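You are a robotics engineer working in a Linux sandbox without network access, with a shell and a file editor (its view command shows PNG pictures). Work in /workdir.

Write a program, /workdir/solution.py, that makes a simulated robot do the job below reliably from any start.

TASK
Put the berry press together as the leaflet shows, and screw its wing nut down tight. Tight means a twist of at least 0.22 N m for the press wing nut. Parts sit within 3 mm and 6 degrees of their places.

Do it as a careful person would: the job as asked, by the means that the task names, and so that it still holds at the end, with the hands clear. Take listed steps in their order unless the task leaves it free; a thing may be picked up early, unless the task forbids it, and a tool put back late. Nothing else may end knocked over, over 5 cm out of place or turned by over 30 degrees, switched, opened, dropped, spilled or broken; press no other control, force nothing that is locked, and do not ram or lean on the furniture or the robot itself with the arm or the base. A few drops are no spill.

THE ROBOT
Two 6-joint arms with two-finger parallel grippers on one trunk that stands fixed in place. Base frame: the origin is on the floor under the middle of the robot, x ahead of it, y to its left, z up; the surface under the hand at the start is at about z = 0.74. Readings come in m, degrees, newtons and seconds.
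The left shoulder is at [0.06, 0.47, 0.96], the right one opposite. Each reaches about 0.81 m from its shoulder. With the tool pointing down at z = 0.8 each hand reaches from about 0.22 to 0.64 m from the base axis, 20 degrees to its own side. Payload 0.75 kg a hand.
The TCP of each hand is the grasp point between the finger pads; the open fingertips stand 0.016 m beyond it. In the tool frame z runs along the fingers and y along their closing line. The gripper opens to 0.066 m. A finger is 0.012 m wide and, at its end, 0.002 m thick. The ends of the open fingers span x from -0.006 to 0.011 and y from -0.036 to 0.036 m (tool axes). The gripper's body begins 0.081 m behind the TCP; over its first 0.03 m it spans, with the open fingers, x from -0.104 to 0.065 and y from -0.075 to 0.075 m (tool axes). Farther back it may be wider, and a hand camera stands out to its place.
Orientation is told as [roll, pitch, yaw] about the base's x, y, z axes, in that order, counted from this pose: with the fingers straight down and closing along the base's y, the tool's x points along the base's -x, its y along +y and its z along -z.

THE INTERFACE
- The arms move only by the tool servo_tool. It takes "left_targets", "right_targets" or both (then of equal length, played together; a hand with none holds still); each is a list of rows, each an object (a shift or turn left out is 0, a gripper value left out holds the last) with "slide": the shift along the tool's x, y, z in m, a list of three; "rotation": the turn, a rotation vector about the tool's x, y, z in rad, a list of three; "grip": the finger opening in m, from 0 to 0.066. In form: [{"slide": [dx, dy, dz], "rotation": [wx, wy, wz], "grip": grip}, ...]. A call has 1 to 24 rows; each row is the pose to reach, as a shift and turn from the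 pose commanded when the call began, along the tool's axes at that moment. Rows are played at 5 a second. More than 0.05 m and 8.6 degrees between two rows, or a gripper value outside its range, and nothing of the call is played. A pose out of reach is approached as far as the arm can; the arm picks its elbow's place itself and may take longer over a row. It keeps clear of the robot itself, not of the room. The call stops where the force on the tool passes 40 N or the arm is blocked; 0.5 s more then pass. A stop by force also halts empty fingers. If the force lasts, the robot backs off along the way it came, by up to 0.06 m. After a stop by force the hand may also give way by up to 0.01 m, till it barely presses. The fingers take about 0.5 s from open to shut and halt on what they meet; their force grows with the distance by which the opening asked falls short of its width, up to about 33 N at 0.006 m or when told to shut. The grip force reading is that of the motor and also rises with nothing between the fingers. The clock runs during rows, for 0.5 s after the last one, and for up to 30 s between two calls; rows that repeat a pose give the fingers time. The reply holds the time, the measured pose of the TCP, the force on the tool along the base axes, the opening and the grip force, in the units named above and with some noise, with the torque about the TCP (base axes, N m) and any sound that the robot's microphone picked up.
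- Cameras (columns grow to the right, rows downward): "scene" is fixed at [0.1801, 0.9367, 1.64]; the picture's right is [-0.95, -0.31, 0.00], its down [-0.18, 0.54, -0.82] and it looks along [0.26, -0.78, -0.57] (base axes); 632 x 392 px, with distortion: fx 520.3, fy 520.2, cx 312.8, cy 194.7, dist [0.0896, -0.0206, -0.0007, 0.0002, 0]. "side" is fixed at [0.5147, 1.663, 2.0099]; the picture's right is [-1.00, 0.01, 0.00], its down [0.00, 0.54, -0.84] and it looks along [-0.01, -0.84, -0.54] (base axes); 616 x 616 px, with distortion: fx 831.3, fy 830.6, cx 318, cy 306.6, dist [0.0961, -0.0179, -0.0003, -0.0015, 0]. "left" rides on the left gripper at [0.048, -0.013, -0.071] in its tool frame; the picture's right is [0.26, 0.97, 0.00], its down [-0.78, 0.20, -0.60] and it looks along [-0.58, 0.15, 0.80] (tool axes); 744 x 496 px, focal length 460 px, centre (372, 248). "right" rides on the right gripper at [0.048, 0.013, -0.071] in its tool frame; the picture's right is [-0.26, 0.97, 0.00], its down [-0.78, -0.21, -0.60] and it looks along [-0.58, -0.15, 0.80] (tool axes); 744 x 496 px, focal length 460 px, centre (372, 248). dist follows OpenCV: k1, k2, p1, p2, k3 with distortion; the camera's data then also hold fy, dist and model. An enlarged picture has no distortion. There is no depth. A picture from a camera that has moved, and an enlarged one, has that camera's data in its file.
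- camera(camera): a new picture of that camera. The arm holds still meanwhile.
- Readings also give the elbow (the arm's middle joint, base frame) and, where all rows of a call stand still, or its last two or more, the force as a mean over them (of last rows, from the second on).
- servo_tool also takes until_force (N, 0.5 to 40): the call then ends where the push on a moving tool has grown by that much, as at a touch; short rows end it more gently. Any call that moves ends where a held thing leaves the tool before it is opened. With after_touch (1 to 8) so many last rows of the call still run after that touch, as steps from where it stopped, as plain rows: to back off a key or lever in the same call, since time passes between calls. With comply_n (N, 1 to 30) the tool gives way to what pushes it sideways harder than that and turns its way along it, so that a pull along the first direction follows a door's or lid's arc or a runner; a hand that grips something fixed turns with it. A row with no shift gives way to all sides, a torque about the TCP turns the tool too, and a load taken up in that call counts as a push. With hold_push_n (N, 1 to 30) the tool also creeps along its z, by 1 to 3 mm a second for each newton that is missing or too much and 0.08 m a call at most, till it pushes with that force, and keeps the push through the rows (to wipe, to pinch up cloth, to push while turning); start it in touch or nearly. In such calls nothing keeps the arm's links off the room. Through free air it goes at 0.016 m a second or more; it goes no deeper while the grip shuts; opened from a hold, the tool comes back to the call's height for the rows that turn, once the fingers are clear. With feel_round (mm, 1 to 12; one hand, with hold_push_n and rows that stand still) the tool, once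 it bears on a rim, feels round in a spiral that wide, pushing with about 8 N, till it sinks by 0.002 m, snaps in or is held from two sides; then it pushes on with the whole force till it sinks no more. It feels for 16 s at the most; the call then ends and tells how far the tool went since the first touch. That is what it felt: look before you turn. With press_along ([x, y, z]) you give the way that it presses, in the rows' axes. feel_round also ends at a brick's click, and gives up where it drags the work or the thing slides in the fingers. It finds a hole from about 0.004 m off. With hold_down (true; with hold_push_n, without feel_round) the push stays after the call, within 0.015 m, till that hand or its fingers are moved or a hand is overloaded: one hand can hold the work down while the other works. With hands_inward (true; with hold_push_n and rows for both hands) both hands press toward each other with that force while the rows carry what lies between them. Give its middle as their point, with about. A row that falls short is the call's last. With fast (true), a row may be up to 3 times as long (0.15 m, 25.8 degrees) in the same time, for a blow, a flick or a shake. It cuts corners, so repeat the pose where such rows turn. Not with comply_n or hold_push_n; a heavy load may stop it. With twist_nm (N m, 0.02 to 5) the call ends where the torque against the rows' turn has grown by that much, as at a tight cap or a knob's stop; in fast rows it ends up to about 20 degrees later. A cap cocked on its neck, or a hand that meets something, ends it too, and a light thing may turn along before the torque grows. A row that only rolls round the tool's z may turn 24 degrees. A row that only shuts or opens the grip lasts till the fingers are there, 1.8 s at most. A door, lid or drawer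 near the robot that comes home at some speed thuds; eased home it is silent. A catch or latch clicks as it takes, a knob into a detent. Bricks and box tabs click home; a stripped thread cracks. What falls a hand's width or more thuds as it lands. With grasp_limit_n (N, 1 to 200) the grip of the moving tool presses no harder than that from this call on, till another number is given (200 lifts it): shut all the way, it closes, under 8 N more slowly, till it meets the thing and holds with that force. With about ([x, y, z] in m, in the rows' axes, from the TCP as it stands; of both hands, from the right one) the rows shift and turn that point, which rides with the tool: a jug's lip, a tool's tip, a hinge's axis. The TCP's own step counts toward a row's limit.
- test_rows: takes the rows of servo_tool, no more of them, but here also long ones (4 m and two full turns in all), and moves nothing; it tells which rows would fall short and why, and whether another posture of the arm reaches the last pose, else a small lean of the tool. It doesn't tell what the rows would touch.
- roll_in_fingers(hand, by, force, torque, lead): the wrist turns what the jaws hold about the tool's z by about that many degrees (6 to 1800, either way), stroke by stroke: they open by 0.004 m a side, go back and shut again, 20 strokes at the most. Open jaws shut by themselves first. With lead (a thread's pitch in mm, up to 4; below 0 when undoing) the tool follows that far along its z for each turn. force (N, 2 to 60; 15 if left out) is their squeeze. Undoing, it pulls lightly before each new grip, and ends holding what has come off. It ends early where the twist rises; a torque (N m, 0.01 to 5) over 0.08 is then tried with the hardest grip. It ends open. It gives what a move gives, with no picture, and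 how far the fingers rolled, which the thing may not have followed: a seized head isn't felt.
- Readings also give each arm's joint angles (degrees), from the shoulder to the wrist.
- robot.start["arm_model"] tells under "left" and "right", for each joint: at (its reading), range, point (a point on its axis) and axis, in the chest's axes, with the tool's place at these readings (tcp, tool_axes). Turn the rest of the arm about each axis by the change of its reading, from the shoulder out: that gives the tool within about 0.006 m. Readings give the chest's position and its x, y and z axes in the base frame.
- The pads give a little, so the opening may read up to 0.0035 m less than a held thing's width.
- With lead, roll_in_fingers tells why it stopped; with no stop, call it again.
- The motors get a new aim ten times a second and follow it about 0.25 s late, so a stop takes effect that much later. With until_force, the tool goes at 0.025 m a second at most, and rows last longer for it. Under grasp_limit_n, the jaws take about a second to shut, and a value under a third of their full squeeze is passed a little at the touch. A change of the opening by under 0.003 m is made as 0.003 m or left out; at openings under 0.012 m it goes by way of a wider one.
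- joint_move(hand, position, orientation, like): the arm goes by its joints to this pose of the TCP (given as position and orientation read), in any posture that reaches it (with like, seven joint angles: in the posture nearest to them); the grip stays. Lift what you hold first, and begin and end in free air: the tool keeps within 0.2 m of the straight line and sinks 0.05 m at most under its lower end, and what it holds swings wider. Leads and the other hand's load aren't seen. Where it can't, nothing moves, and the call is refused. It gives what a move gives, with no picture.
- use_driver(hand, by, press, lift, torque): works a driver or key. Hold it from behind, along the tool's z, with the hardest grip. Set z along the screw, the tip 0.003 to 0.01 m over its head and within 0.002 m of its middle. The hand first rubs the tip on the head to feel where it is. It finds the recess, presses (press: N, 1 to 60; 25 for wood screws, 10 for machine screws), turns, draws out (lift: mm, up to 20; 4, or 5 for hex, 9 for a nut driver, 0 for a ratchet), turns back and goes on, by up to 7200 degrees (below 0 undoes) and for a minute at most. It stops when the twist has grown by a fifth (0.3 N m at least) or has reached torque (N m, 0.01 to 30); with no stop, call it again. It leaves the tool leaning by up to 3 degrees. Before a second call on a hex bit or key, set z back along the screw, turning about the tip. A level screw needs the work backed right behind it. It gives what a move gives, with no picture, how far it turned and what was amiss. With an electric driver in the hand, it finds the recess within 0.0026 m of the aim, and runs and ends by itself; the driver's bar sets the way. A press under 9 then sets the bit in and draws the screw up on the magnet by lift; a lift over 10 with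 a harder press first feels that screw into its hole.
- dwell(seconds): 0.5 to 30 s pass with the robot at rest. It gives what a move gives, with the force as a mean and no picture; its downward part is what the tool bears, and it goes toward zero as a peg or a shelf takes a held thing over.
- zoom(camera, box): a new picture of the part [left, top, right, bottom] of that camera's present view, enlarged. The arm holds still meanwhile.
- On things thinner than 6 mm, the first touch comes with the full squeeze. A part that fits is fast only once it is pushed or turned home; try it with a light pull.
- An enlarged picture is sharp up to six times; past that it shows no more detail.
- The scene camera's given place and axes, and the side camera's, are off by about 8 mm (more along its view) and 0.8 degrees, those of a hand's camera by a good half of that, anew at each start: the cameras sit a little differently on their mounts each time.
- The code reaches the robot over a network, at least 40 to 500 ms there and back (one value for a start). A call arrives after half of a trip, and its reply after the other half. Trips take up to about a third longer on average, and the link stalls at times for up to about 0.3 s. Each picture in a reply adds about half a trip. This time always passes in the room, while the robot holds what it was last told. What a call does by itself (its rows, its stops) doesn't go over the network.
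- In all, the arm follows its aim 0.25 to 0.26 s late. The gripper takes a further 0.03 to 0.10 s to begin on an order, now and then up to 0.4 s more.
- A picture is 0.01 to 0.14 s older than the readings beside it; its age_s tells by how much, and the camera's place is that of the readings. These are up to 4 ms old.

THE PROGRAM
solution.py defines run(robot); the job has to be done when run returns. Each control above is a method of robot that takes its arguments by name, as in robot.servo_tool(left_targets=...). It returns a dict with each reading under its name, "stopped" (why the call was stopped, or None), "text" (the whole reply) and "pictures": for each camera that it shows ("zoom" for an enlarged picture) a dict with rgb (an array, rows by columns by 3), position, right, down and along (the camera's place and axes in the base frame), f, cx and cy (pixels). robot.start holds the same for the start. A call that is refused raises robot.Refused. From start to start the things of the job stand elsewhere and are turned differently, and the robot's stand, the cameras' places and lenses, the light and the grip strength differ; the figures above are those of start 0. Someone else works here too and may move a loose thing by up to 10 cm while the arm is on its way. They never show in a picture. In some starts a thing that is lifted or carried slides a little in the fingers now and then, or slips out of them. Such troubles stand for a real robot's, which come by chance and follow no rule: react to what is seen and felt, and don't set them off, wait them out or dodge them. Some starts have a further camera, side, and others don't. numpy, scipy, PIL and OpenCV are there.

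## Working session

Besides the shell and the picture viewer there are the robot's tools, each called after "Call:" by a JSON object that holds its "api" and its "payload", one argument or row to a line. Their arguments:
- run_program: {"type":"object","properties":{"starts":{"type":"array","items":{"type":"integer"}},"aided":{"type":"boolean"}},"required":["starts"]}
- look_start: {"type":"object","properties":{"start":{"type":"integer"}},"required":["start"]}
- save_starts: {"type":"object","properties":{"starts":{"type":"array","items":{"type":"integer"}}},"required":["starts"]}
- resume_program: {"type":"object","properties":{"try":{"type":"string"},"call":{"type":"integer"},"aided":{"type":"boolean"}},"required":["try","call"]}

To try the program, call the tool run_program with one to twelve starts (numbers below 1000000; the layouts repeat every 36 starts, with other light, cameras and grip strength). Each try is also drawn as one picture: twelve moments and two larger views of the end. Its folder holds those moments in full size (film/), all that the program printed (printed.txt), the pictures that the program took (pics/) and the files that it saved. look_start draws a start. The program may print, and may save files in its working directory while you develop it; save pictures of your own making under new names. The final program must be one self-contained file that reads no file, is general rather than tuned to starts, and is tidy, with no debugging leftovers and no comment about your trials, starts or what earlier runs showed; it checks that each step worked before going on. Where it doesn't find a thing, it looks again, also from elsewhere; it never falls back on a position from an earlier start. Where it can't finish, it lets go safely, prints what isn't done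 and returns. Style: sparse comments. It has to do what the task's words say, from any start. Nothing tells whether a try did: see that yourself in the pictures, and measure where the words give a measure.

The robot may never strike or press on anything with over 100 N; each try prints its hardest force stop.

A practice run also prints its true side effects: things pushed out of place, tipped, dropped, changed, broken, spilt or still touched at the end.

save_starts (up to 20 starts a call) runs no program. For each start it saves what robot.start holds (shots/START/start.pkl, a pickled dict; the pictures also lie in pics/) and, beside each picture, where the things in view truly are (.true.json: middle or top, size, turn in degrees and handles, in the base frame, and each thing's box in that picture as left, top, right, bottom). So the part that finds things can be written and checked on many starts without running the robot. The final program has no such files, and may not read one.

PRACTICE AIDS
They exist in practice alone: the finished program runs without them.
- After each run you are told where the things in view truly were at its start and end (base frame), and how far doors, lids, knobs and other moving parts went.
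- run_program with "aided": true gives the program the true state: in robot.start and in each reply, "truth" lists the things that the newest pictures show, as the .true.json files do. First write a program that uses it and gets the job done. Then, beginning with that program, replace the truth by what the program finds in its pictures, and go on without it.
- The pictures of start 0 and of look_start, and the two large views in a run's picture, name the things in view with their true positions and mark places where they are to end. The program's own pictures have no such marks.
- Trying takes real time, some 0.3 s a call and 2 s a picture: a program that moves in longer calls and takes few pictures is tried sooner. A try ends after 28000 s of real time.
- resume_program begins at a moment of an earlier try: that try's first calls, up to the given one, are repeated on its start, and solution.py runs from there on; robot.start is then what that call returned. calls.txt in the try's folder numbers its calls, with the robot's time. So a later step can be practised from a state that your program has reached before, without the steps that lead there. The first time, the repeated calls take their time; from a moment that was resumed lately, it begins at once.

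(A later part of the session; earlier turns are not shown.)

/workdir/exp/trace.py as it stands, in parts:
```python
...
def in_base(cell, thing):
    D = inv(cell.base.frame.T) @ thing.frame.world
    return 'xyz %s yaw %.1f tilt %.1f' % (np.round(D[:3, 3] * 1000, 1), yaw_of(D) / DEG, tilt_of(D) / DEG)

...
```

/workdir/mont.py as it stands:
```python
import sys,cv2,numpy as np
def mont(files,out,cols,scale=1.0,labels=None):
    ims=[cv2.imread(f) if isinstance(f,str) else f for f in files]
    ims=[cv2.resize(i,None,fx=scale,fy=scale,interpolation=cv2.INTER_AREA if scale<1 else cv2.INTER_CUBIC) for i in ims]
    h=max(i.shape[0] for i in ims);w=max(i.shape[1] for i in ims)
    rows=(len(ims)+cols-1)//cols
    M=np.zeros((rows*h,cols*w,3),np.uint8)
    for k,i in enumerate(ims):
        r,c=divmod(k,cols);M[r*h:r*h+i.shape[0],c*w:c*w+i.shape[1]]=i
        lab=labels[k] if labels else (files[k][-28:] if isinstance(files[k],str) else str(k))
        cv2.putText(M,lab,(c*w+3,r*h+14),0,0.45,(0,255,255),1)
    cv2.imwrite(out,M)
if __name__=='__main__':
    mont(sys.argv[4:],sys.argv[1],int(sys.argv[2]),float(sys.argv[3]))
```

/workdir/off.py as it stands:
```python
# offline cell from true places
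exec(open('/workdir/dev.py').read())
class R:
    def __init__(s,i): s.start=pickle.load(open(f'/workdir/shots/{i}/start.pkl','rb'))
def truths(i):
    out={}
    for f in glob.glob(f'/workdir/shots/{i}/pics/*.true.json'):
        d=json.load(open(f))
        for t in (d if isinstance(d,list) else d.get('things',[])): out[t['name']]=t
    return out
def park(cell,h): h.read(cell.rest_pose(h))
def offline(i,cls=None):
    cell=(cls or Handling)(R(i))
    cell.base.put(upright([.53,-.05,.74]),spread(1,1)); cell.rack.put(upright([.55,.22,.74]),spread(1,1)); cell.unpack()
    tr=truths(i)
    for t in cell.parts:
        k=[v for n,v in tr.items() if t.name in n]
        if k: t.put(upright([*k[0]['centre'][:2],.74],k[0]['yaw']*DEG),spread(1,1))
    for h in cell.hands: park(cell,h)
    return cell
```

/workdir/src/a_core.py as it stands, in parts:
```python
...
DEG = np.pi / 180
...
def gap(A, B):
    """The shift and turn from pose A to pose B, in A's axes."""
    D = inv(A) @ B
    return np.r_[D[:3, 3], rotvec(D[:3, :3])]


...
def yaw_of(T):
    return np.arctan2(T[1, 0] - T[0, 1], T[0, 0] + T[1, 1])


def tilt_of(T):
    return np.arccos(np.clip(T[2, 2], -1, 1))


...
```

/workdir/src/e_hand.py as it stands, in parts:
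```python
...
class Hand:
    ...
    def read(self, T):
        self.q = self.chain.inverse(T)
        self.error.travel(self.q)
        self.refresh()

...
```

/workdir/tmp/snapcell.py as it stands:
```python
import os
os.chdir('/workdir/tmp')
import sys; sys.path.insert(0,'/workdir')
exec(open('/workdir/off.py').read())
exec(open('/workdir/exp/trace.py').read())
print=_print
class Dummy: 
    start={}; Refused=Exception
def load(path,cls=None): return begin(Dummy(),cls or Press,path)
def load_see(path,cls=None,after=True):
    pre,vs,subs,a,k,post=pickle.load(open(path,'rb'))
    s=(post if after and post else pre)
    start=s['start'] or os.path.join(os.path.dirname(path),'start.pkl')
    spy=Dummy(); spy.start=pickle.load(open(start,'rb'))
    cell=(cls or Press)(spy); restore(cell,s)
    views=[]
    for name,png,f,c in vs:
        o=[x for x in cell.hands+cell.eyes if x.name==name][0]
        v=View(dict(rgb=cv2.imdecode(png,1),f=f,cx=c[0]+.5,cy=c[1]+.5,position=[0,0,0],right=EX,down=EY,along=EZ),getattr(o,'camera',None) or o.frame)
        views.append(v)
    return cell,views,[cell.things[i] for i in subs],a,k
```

```bash
cd /workdir && cat > tmp/t4.py <<'EOF'
exec(open('/workdir/tmp/snapcell.py').read())
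for r in sorted(glob.glob('/workdir/runs/03[12]_start*')):
    c=load(r+'/snap_00.pkl')
    t=open(r+'/trace.txt').read()
    print(r[-11:],'rack',in_base(c,c.rack),'base',np.round(c.base.frame.T[:3,3]*1000,1),'%.1f %.1f'%(yaw_of(c.base.frame.T)/DEG,tilt_of(c.base.frame.T)/DEG),'notgo',t.count('does not go in'),'lowers',t.count('lower to'),[np.round(gap(h.given_mount,h.camera.T)[:3]*1000,1) for h in c.hands])
EOF
python3 tmp/t4.py; python3 mont.py tmp/m.png 3 0.8 runs/032_start8/v036_{left,right,side}.jpg runs/032_start8/v037_{left,right,scene}.jpg
```

```text
/031_start1 rack xyz [ 20.1 270.1  -0.5] yaw -0.1 tilt 0.1 base [539.6 -43.2 740. ] -0.3 0.2 notgo 0 lowers 19 [array([ 4.8, -0.9,  6.2]), array([0.8, 1.5, 2.1])]
/031_start2 rack xyz [ 19.9 270.2  -0.3] yaw 0.0 tilt 0.1 base [526.1 -45.7 740. ] 0.0 0.1 notgo 0 lowers 19 [array([-2.9, -2.9,  1.6]), array([ 1.9,  3. , -2. ])]
/031_start3 rack xyz [ 20.1 270.2  -0.4] yaw -0.0 tilt 0.0 base [534.3 -54.8 740. ] 0.1 0.1 notgo 0 lowers 20 [array([ 0.5, -1.1, -1.1]), array([-2.1,  4.6,  2.4])]
/031_start4 rack xyz [ 19.7 270.6   0.3] yaw 0.1 tilt 0.1 base [533.3 -63.3 740. ] -0.6 0.1 notgo 0 lowers 19 [array([  1.6,   0.6, -13.8]), array([ 1.3,  3.3, -9.7])]
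/031_start5 rack xyz [ 20.2 270.2  -0.5] yaw -0.0 tilt 0.0 base [519.5 -50.3 740. ] 1.0 0.0 notgo 0 lowers 19 [array([ 0.6,  2.9, -3.4]), array([0.7, 3.7, 0.5])]
/031_start6 rack xyz [ 20.1 270.4  -0.1] yaw -0.0 tilt 0.1 base [534.1 -54.4 740. ] 0.2 0.0 notgo 0 lowers 19 [array([ 1.5, -2.2,  6.6]), array([-0.5, -3.3,  1.4])]
032_start10 rack xyz [ 19.9 270.7   0.5] yaw 0.1 tilt 0.1 base [528.3 -69.7 740. ] -0.5 0.2 notgo 0 lowers 19 [array([-1.4, -1.3,  1.8]), array([ 3.6, -3.6, -1.9])]
032_start11 rack xyz [ 20.  270.    0.1] yaw -0.1 tilt 0.1 base [525.7 -77.5 740. ] -0.6 0.2 notgo 1 lowers 20 [array([2.9, 0.5, 6.1]), array([ -1.9,   1. , -10.7])]
032_start12 rack xyz [ 20.1 270.5   0.2] yaw -0.1 tilt 0.2 base [535.8 -45.8 740. ] 0.7 0.0 notgo 1 lowers 21 [array([-3.6,  3.9,  5.5]), array([-1.8, -2.9, -7.2])]
032_start13 rack xyz [ 20.1 270.5  -0.1] yaw -0.0 tilt 0.1 base [530.9 -49.6 740. ] -0.5 0.0 notgo 2 lowers 21 [array([ 0.4, -2.7, 12.1]), array([-3.1, -8.4,  7.2])]
032_start14 rack xyz [ 20.1 270.   -0.2] yaw -0.0 tilt 0.1 base [531.1 -39.5 740. ] -0.0 0.0 notgo 0 lowers 19 [array([-4.3,  7.5,  7.4]), array([-1.4, -2.2,  4.3])]
032_start15 rack xyz [ 20.  270.5  -0.2] yaw 0.0 tilt 0.1 base [530.6 -45.  740. ] -0.3 0.0 notgo 2 lowers 22 [array([ 3.1, -5.9,  5.5]), array([ 2.5, -1.6, -6.1])]
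032_start16 rack xyz [ 20.4 270.1  -0.3] yaw -0.0 tilt 0.1 base [533.3 -29.1 740. ] 0.7 0.1 notgo 1 lowers 22 [array([  1. ,   1.3, -13.6]), array([-5.2,  5.8,  3. ])]
032_start17 rack xyz [ 20.2 270.5   0.2] yaw -0.1 tilt 0.2 base [543.1 -54.4 740. ] 0.6 0.1 notgo 1 lowers 22 [array([ 4.4, -1.7,  1.9]), array([ 1.7, -4. , -6.2])]
032_start18 rack xyz [ 20.  271.    0.7] yaw -0.0 tilt 0.1 base [569.  -66.7 740. ] 1.4 0.3 notgo 0 lowers 19 [array([-4.1, -2.5,  1.8]), array([-0.5, -0.1, -5.9])]
/032_start7 rack xyz [ 19.8 271.1   0.8] yaw -0.0 tilt 0.1 base [549.9 -82.2 740. ] 0.2 0.2 notgo 4 lowers 23 [array([-2.1,  0.8, -7.1]), array([-0. ,  0.6,  4.9])]
/032_start8 rack xyz [ 20.2 270.   -0.4] yaw -0.1 tilt 0.1 base [526.5 -57.1 740. ] -0.1 0.1 notgo 12 lowers 13 [array([ 1.6, -5.1,  1.6]), array([-1.8,  0.3, -3.8])]
/032_start9 rack xyz [ 20.2 270.6   0.3] yaw -0.0 tilt 0.2 base [535.1 -53.7 740. ] 0.6 0.1 notgo 0 lowers 19 [array([-3.8,  1.7,  5.3]), array([ 3.1,  6.6, -9.1])]
```

View /workdir/tmp/m.png

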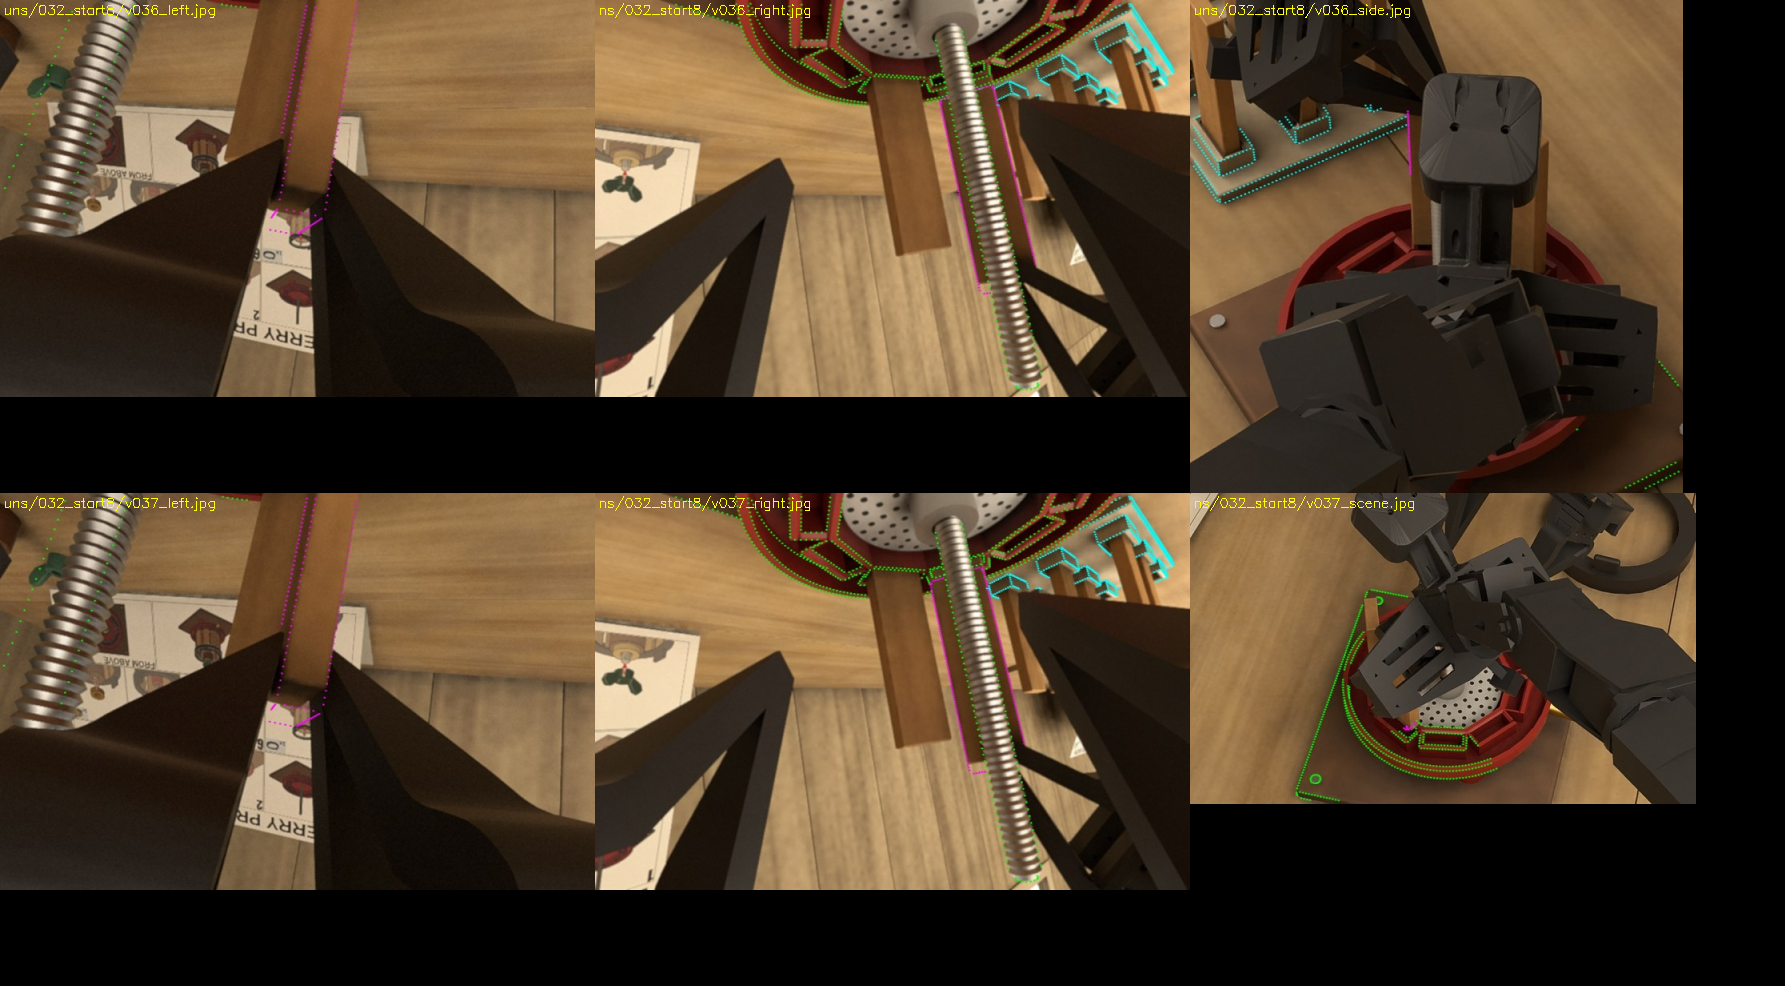

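```bash
cd /workdir && python3 mont.py tmp/m.png 4 0.62 runs/032_start7/v072_{left,right}.jpg runs/032_start11/v036_{left,right}.jpg runs/032_start17/v077_{left,right}.jpg runs/032_start15/v077_{left,right}.jpg runs/032_start12/v082_{left,right}.jpg runs/032_start13/v034_{left,right}.jpg; for i in 7 11 17; do echo == $i; grep -m1 -B8 "PRINT the stave does not go in" runs/032_start$i/trace.txt | sed 's/side([^)]*)//; s/scene([^)]*)//; s/ ..\/rack:[^ ]*//g' | cut -c1-270 | head -7; done
```

```text
== 7
[367 705s] see#68 check_place le/base:0.83(240) le/stave:0.99(102) > left(-0.1 0.1 0.0 | -0.0 -0.0 -0.0) stave(1.0 0.1 0.1 | -0.0 0.1 0.1) 0.2s
[369 707s] see#69 check_place le/base:0.80(222) le/stave:0.97(103) > left(0.0 -0.1 0.1 | 0.0 -0.0 -0.0) stave(0.6 0.1 0.2 | 0.0 0.1 0.2) 0.4s
[374 715s] grip left 0 -> 9.1 21.3 q [-10.  61.  50. -51.  68.  97.]
[384 755s] see#70 watch le/base:0.85(79) le/stave:0.76(84) ri/base:0.77(650) ri/stave:0.64(198) sc/base:0.89(409) > left(-0.0 0.1 0.5 | 0.1 -0.0 -0.0) right(-0.4 0.3 0.1 | -0.0 -0.0 0.1)  stave(-1.8 -0.4 -2.1 | -0.3 0.8 0.5) 1.9s
[388 760s] see#71 watch FAILED >  1.8s
[388 760s] see#72 watch le/base:0.59(88) le/stave:0.81(82) ri/base:0.77(687) ri/stave:0.59(173) sc/base:0.92(274) > left(-0.0 0.0 0.2 | -0.0 0.0 0.1) right(-0.0 0.0 -0.1 | 0.0 0.0 0.0)  stave(0.2 -0.0 0.8 | -0.1 -0.0 0.1) 1.1s
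[404 780s] see#73 watch le/base:0.79(128) le/stave:0.77(79) ri/base:0.80(684) ri/stave:0.69(149) sc/base:0.94(279) > left(0.1 -0.0 -0.3 | 0.0 -0.1 -0.0) right(-0.0 -0.0 0.1 | -0.0 -0.0 0.0)  stave(3.9 -0.7 0.0 | -0.3 -2.5 0.1) 0.6s
== 11
[147 325s] see#32 check_place le/base:0.77(414) le/stave:0.92(135) > left(-0.3 -0.3 1.0 | -0.2 -0.1 -0.0) stave(-0.1 -0.3 0.2 | -0.0 -0.0 0.2) 0.5s
[149 328s] see#33 check_place le/base:0.67(224) le/stave:0.85(92) > left(-0.0 -0.2 -0.1 | -0.0 -0.0 -0.1) stave(0.4 0.3 0.1 | -0.1 0.0 -0.1) 0.2s
[151 331s] see#34 check_place le/base:0.61(221) le/stave:0.94(101) > left(0.1 -0.2 0.2 | 0.0 -0.0 -0.0) stave(0.8 0.1 0.2 | -0.0 0.0 0.2) 0.2s
[154 336s] grip left 0 -> 9.0 21.4 q [ -7.  49.  71. -43.  62. 108.]
[162 352s] see#35 watch le/stave:0.57(103) ri/base:0.83(541) ri/stave:0.98(140) si/base:0.89(449) si/stave:0.89(106) > left(-0.1 -1.4 -0.1 | 0.0 0.0 0.1) right(0.0 -0.0 0.0 | 0.0 0.0 0.0)  stave(-2.2 -0.3 0.3 | 0.2 0.0 3.6) 0.4s
[166 356s] see#36 watch le/base:0.53(30) le/stave:0.53(105) ri/base:0.83(529) ri/stave:0.96(127) si/base:0.88(415) si/stave:0.74(86) > left(-0.2 0.3 0.5 | 0.0 0.0 0.0) right(0.0 -0.0 0.0 | 0.0 0.0 0.0)  stave(0.5 -0.1 -0.0 | 0.0 -0.1 0.2) 0.5s
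[183 375s] see#37 watch le/base:0.66(41) le/stave:0.67(95) ri/base:0.84(519) ri/stave:0.96(121) si/base:0.89(418) si/stave:0.97(55) > left(-0.0 -0.2 0.1 | 0.1 -0.0 0.0) right(-0.0 -0.0 0.0 | 0.0 -0.0 -0.0)  stave(5.5 -0.3 0.6 | -0.4 -3.3 -0.3) 1.3s
== 17
[424 752s] see#73 check_place le/base:0.83(452) le/stave:0.89(139) > left(0.1 -0.3 -0.4 | -0.0 0.1 -0.1) stave(-0.5 0.5 0.1 | 0.2 0.0 -1.4) 0.8s
[426 755s] see#74 check_place le/base:0.75(339) le/stave:0.95(98) > left(0.3 0.3 0.2 | 0.0 0.0 -0.0) stave(1.3 -0.2 0.3 | -0.0 0.0 1.2) 0.5s
[428 757s] see#75 check_place le/base:0.72(279) le/stave:0.94(106) > left(0.3 0.0 -0.1 | -0.0 0.0 -0.0) stave(0.3 -0.1 0.1 | -0.0 0.1 0.3) 0.2s
[431 762s] grip left 0 -> 8.9 32.6 q [-22.  47.  76. -50.  51.  97.]
[439 779s] see#76 watch le/base:0.52(104) le/stave:0.73(92) ri/base:0.79(652) ri/stave:0.99(196) sc/base:0.84(790) sc/stave:0.94(36) > left(-1.5 0.2 -0.8 | 0.1 0.0 -0.1) right(0.3 -0.1 0.2 | 0.0 -0.1 -0.1)  stave(-1.7 0.5 -2.4 | 0.2 0.2 -0.1) 0.9s
[443 782s] see#77 watch le/base:0.84(156) le/stave:0.62(94) ri/base:0.80(635) ri/stave:0.97(175) sc/base:0.85(746) sc/stave:0.99(34) > left(0.7 -0.2 1.0 | 0.0 0.2 -0.1) right(0.0 -0.0 -0.0 | -0.0 -0.0 -0.0)  stave(-0.6 -0.1 1.8 | -0.1 0.2 0.1) 0.4s
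[461 801s] see#78 watch le/base:0.86(181) le/stave:0.69(90) ri/base:0.81(628) ri/stave:0.95(151) sc/base:0.81(699) sc/stave:0.99(15) > left(0.2 0.1 0.5 | -0.1 0.1 0.1) right(-0.1 0.0 0.0 | -0.0 -0.0 -0.0)  stave(3.0 1.2 -2.2 | 0.7 -1.4 0.0) 0.7s
```

View /workdir/tmp/m.png

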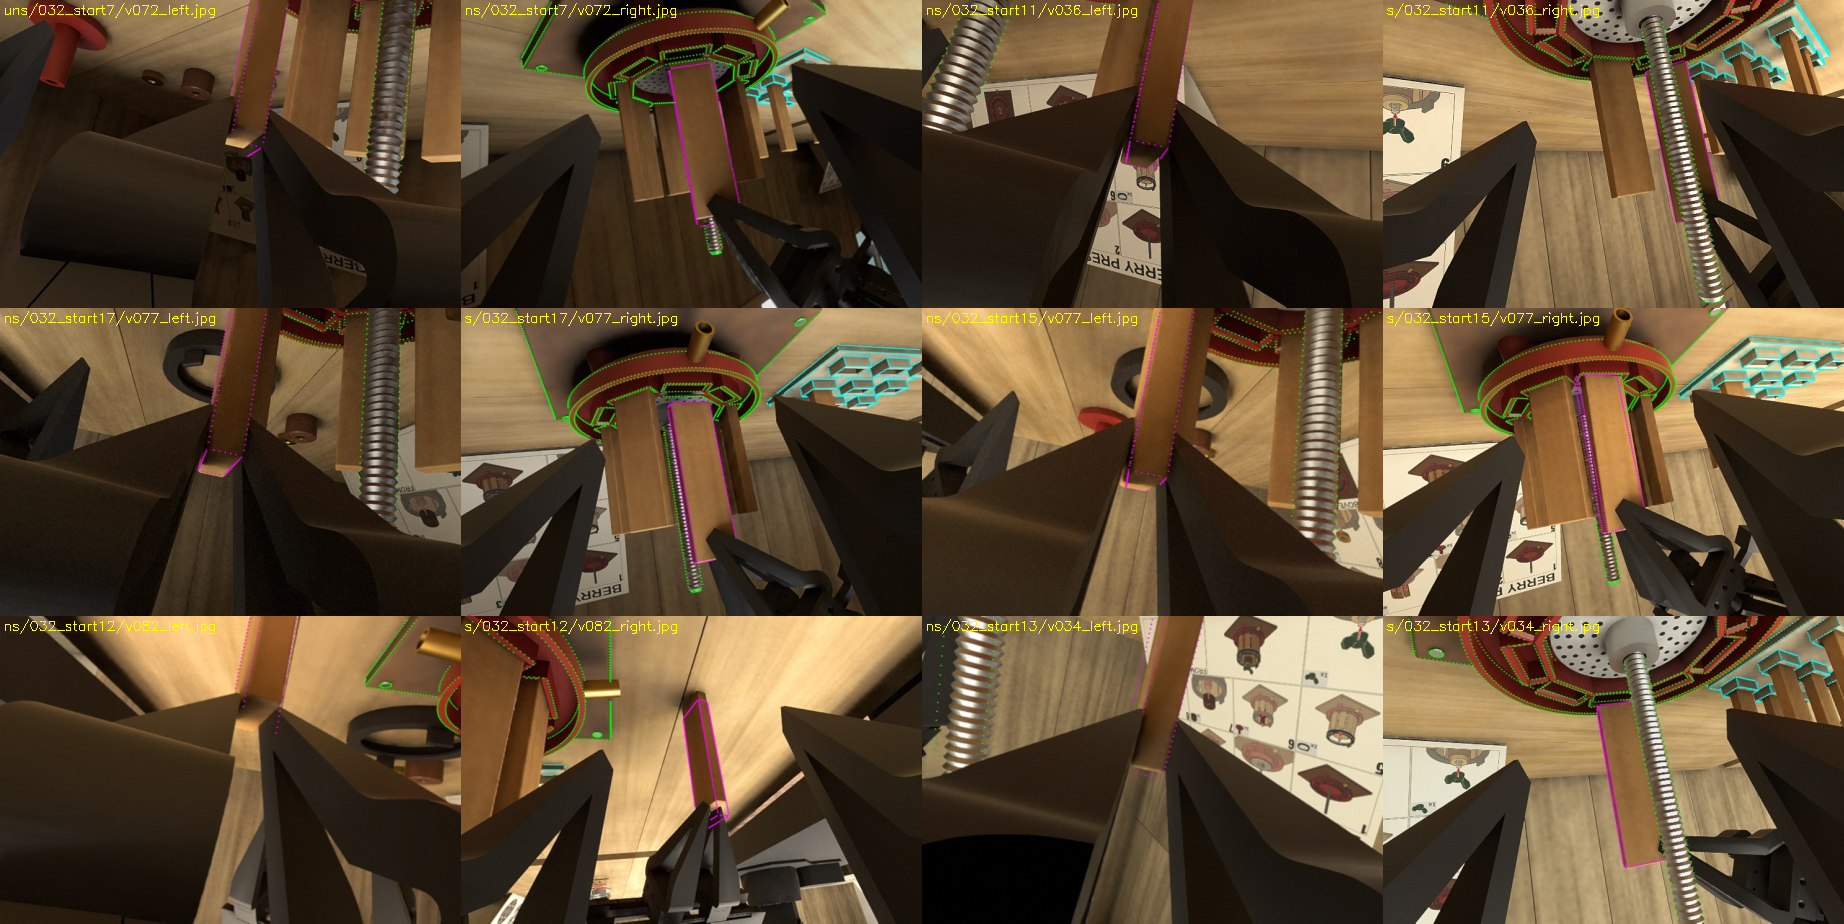

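```bash
cd /workdir && ls && wc -l src/*.py
```

```text
build.py
dev.py
ev.sh
exp
last.sh
mont.py
off.py
pics
runs
shots
solution.py
src
start0
t.sh
tab.py
tmp
  323 src/a_core.py
  203 src/b_fit.py
  151 src/c_shapes.py
  218 src/d_arm.py
  197 src/e_hand.py
  105 src/f_space.py
  302 src/g_cell.py
  260 src/h_handling.py
  159 src/i_job.py
  176 src/j_nut.py
   42 src/z_run.py
 2136 total
```

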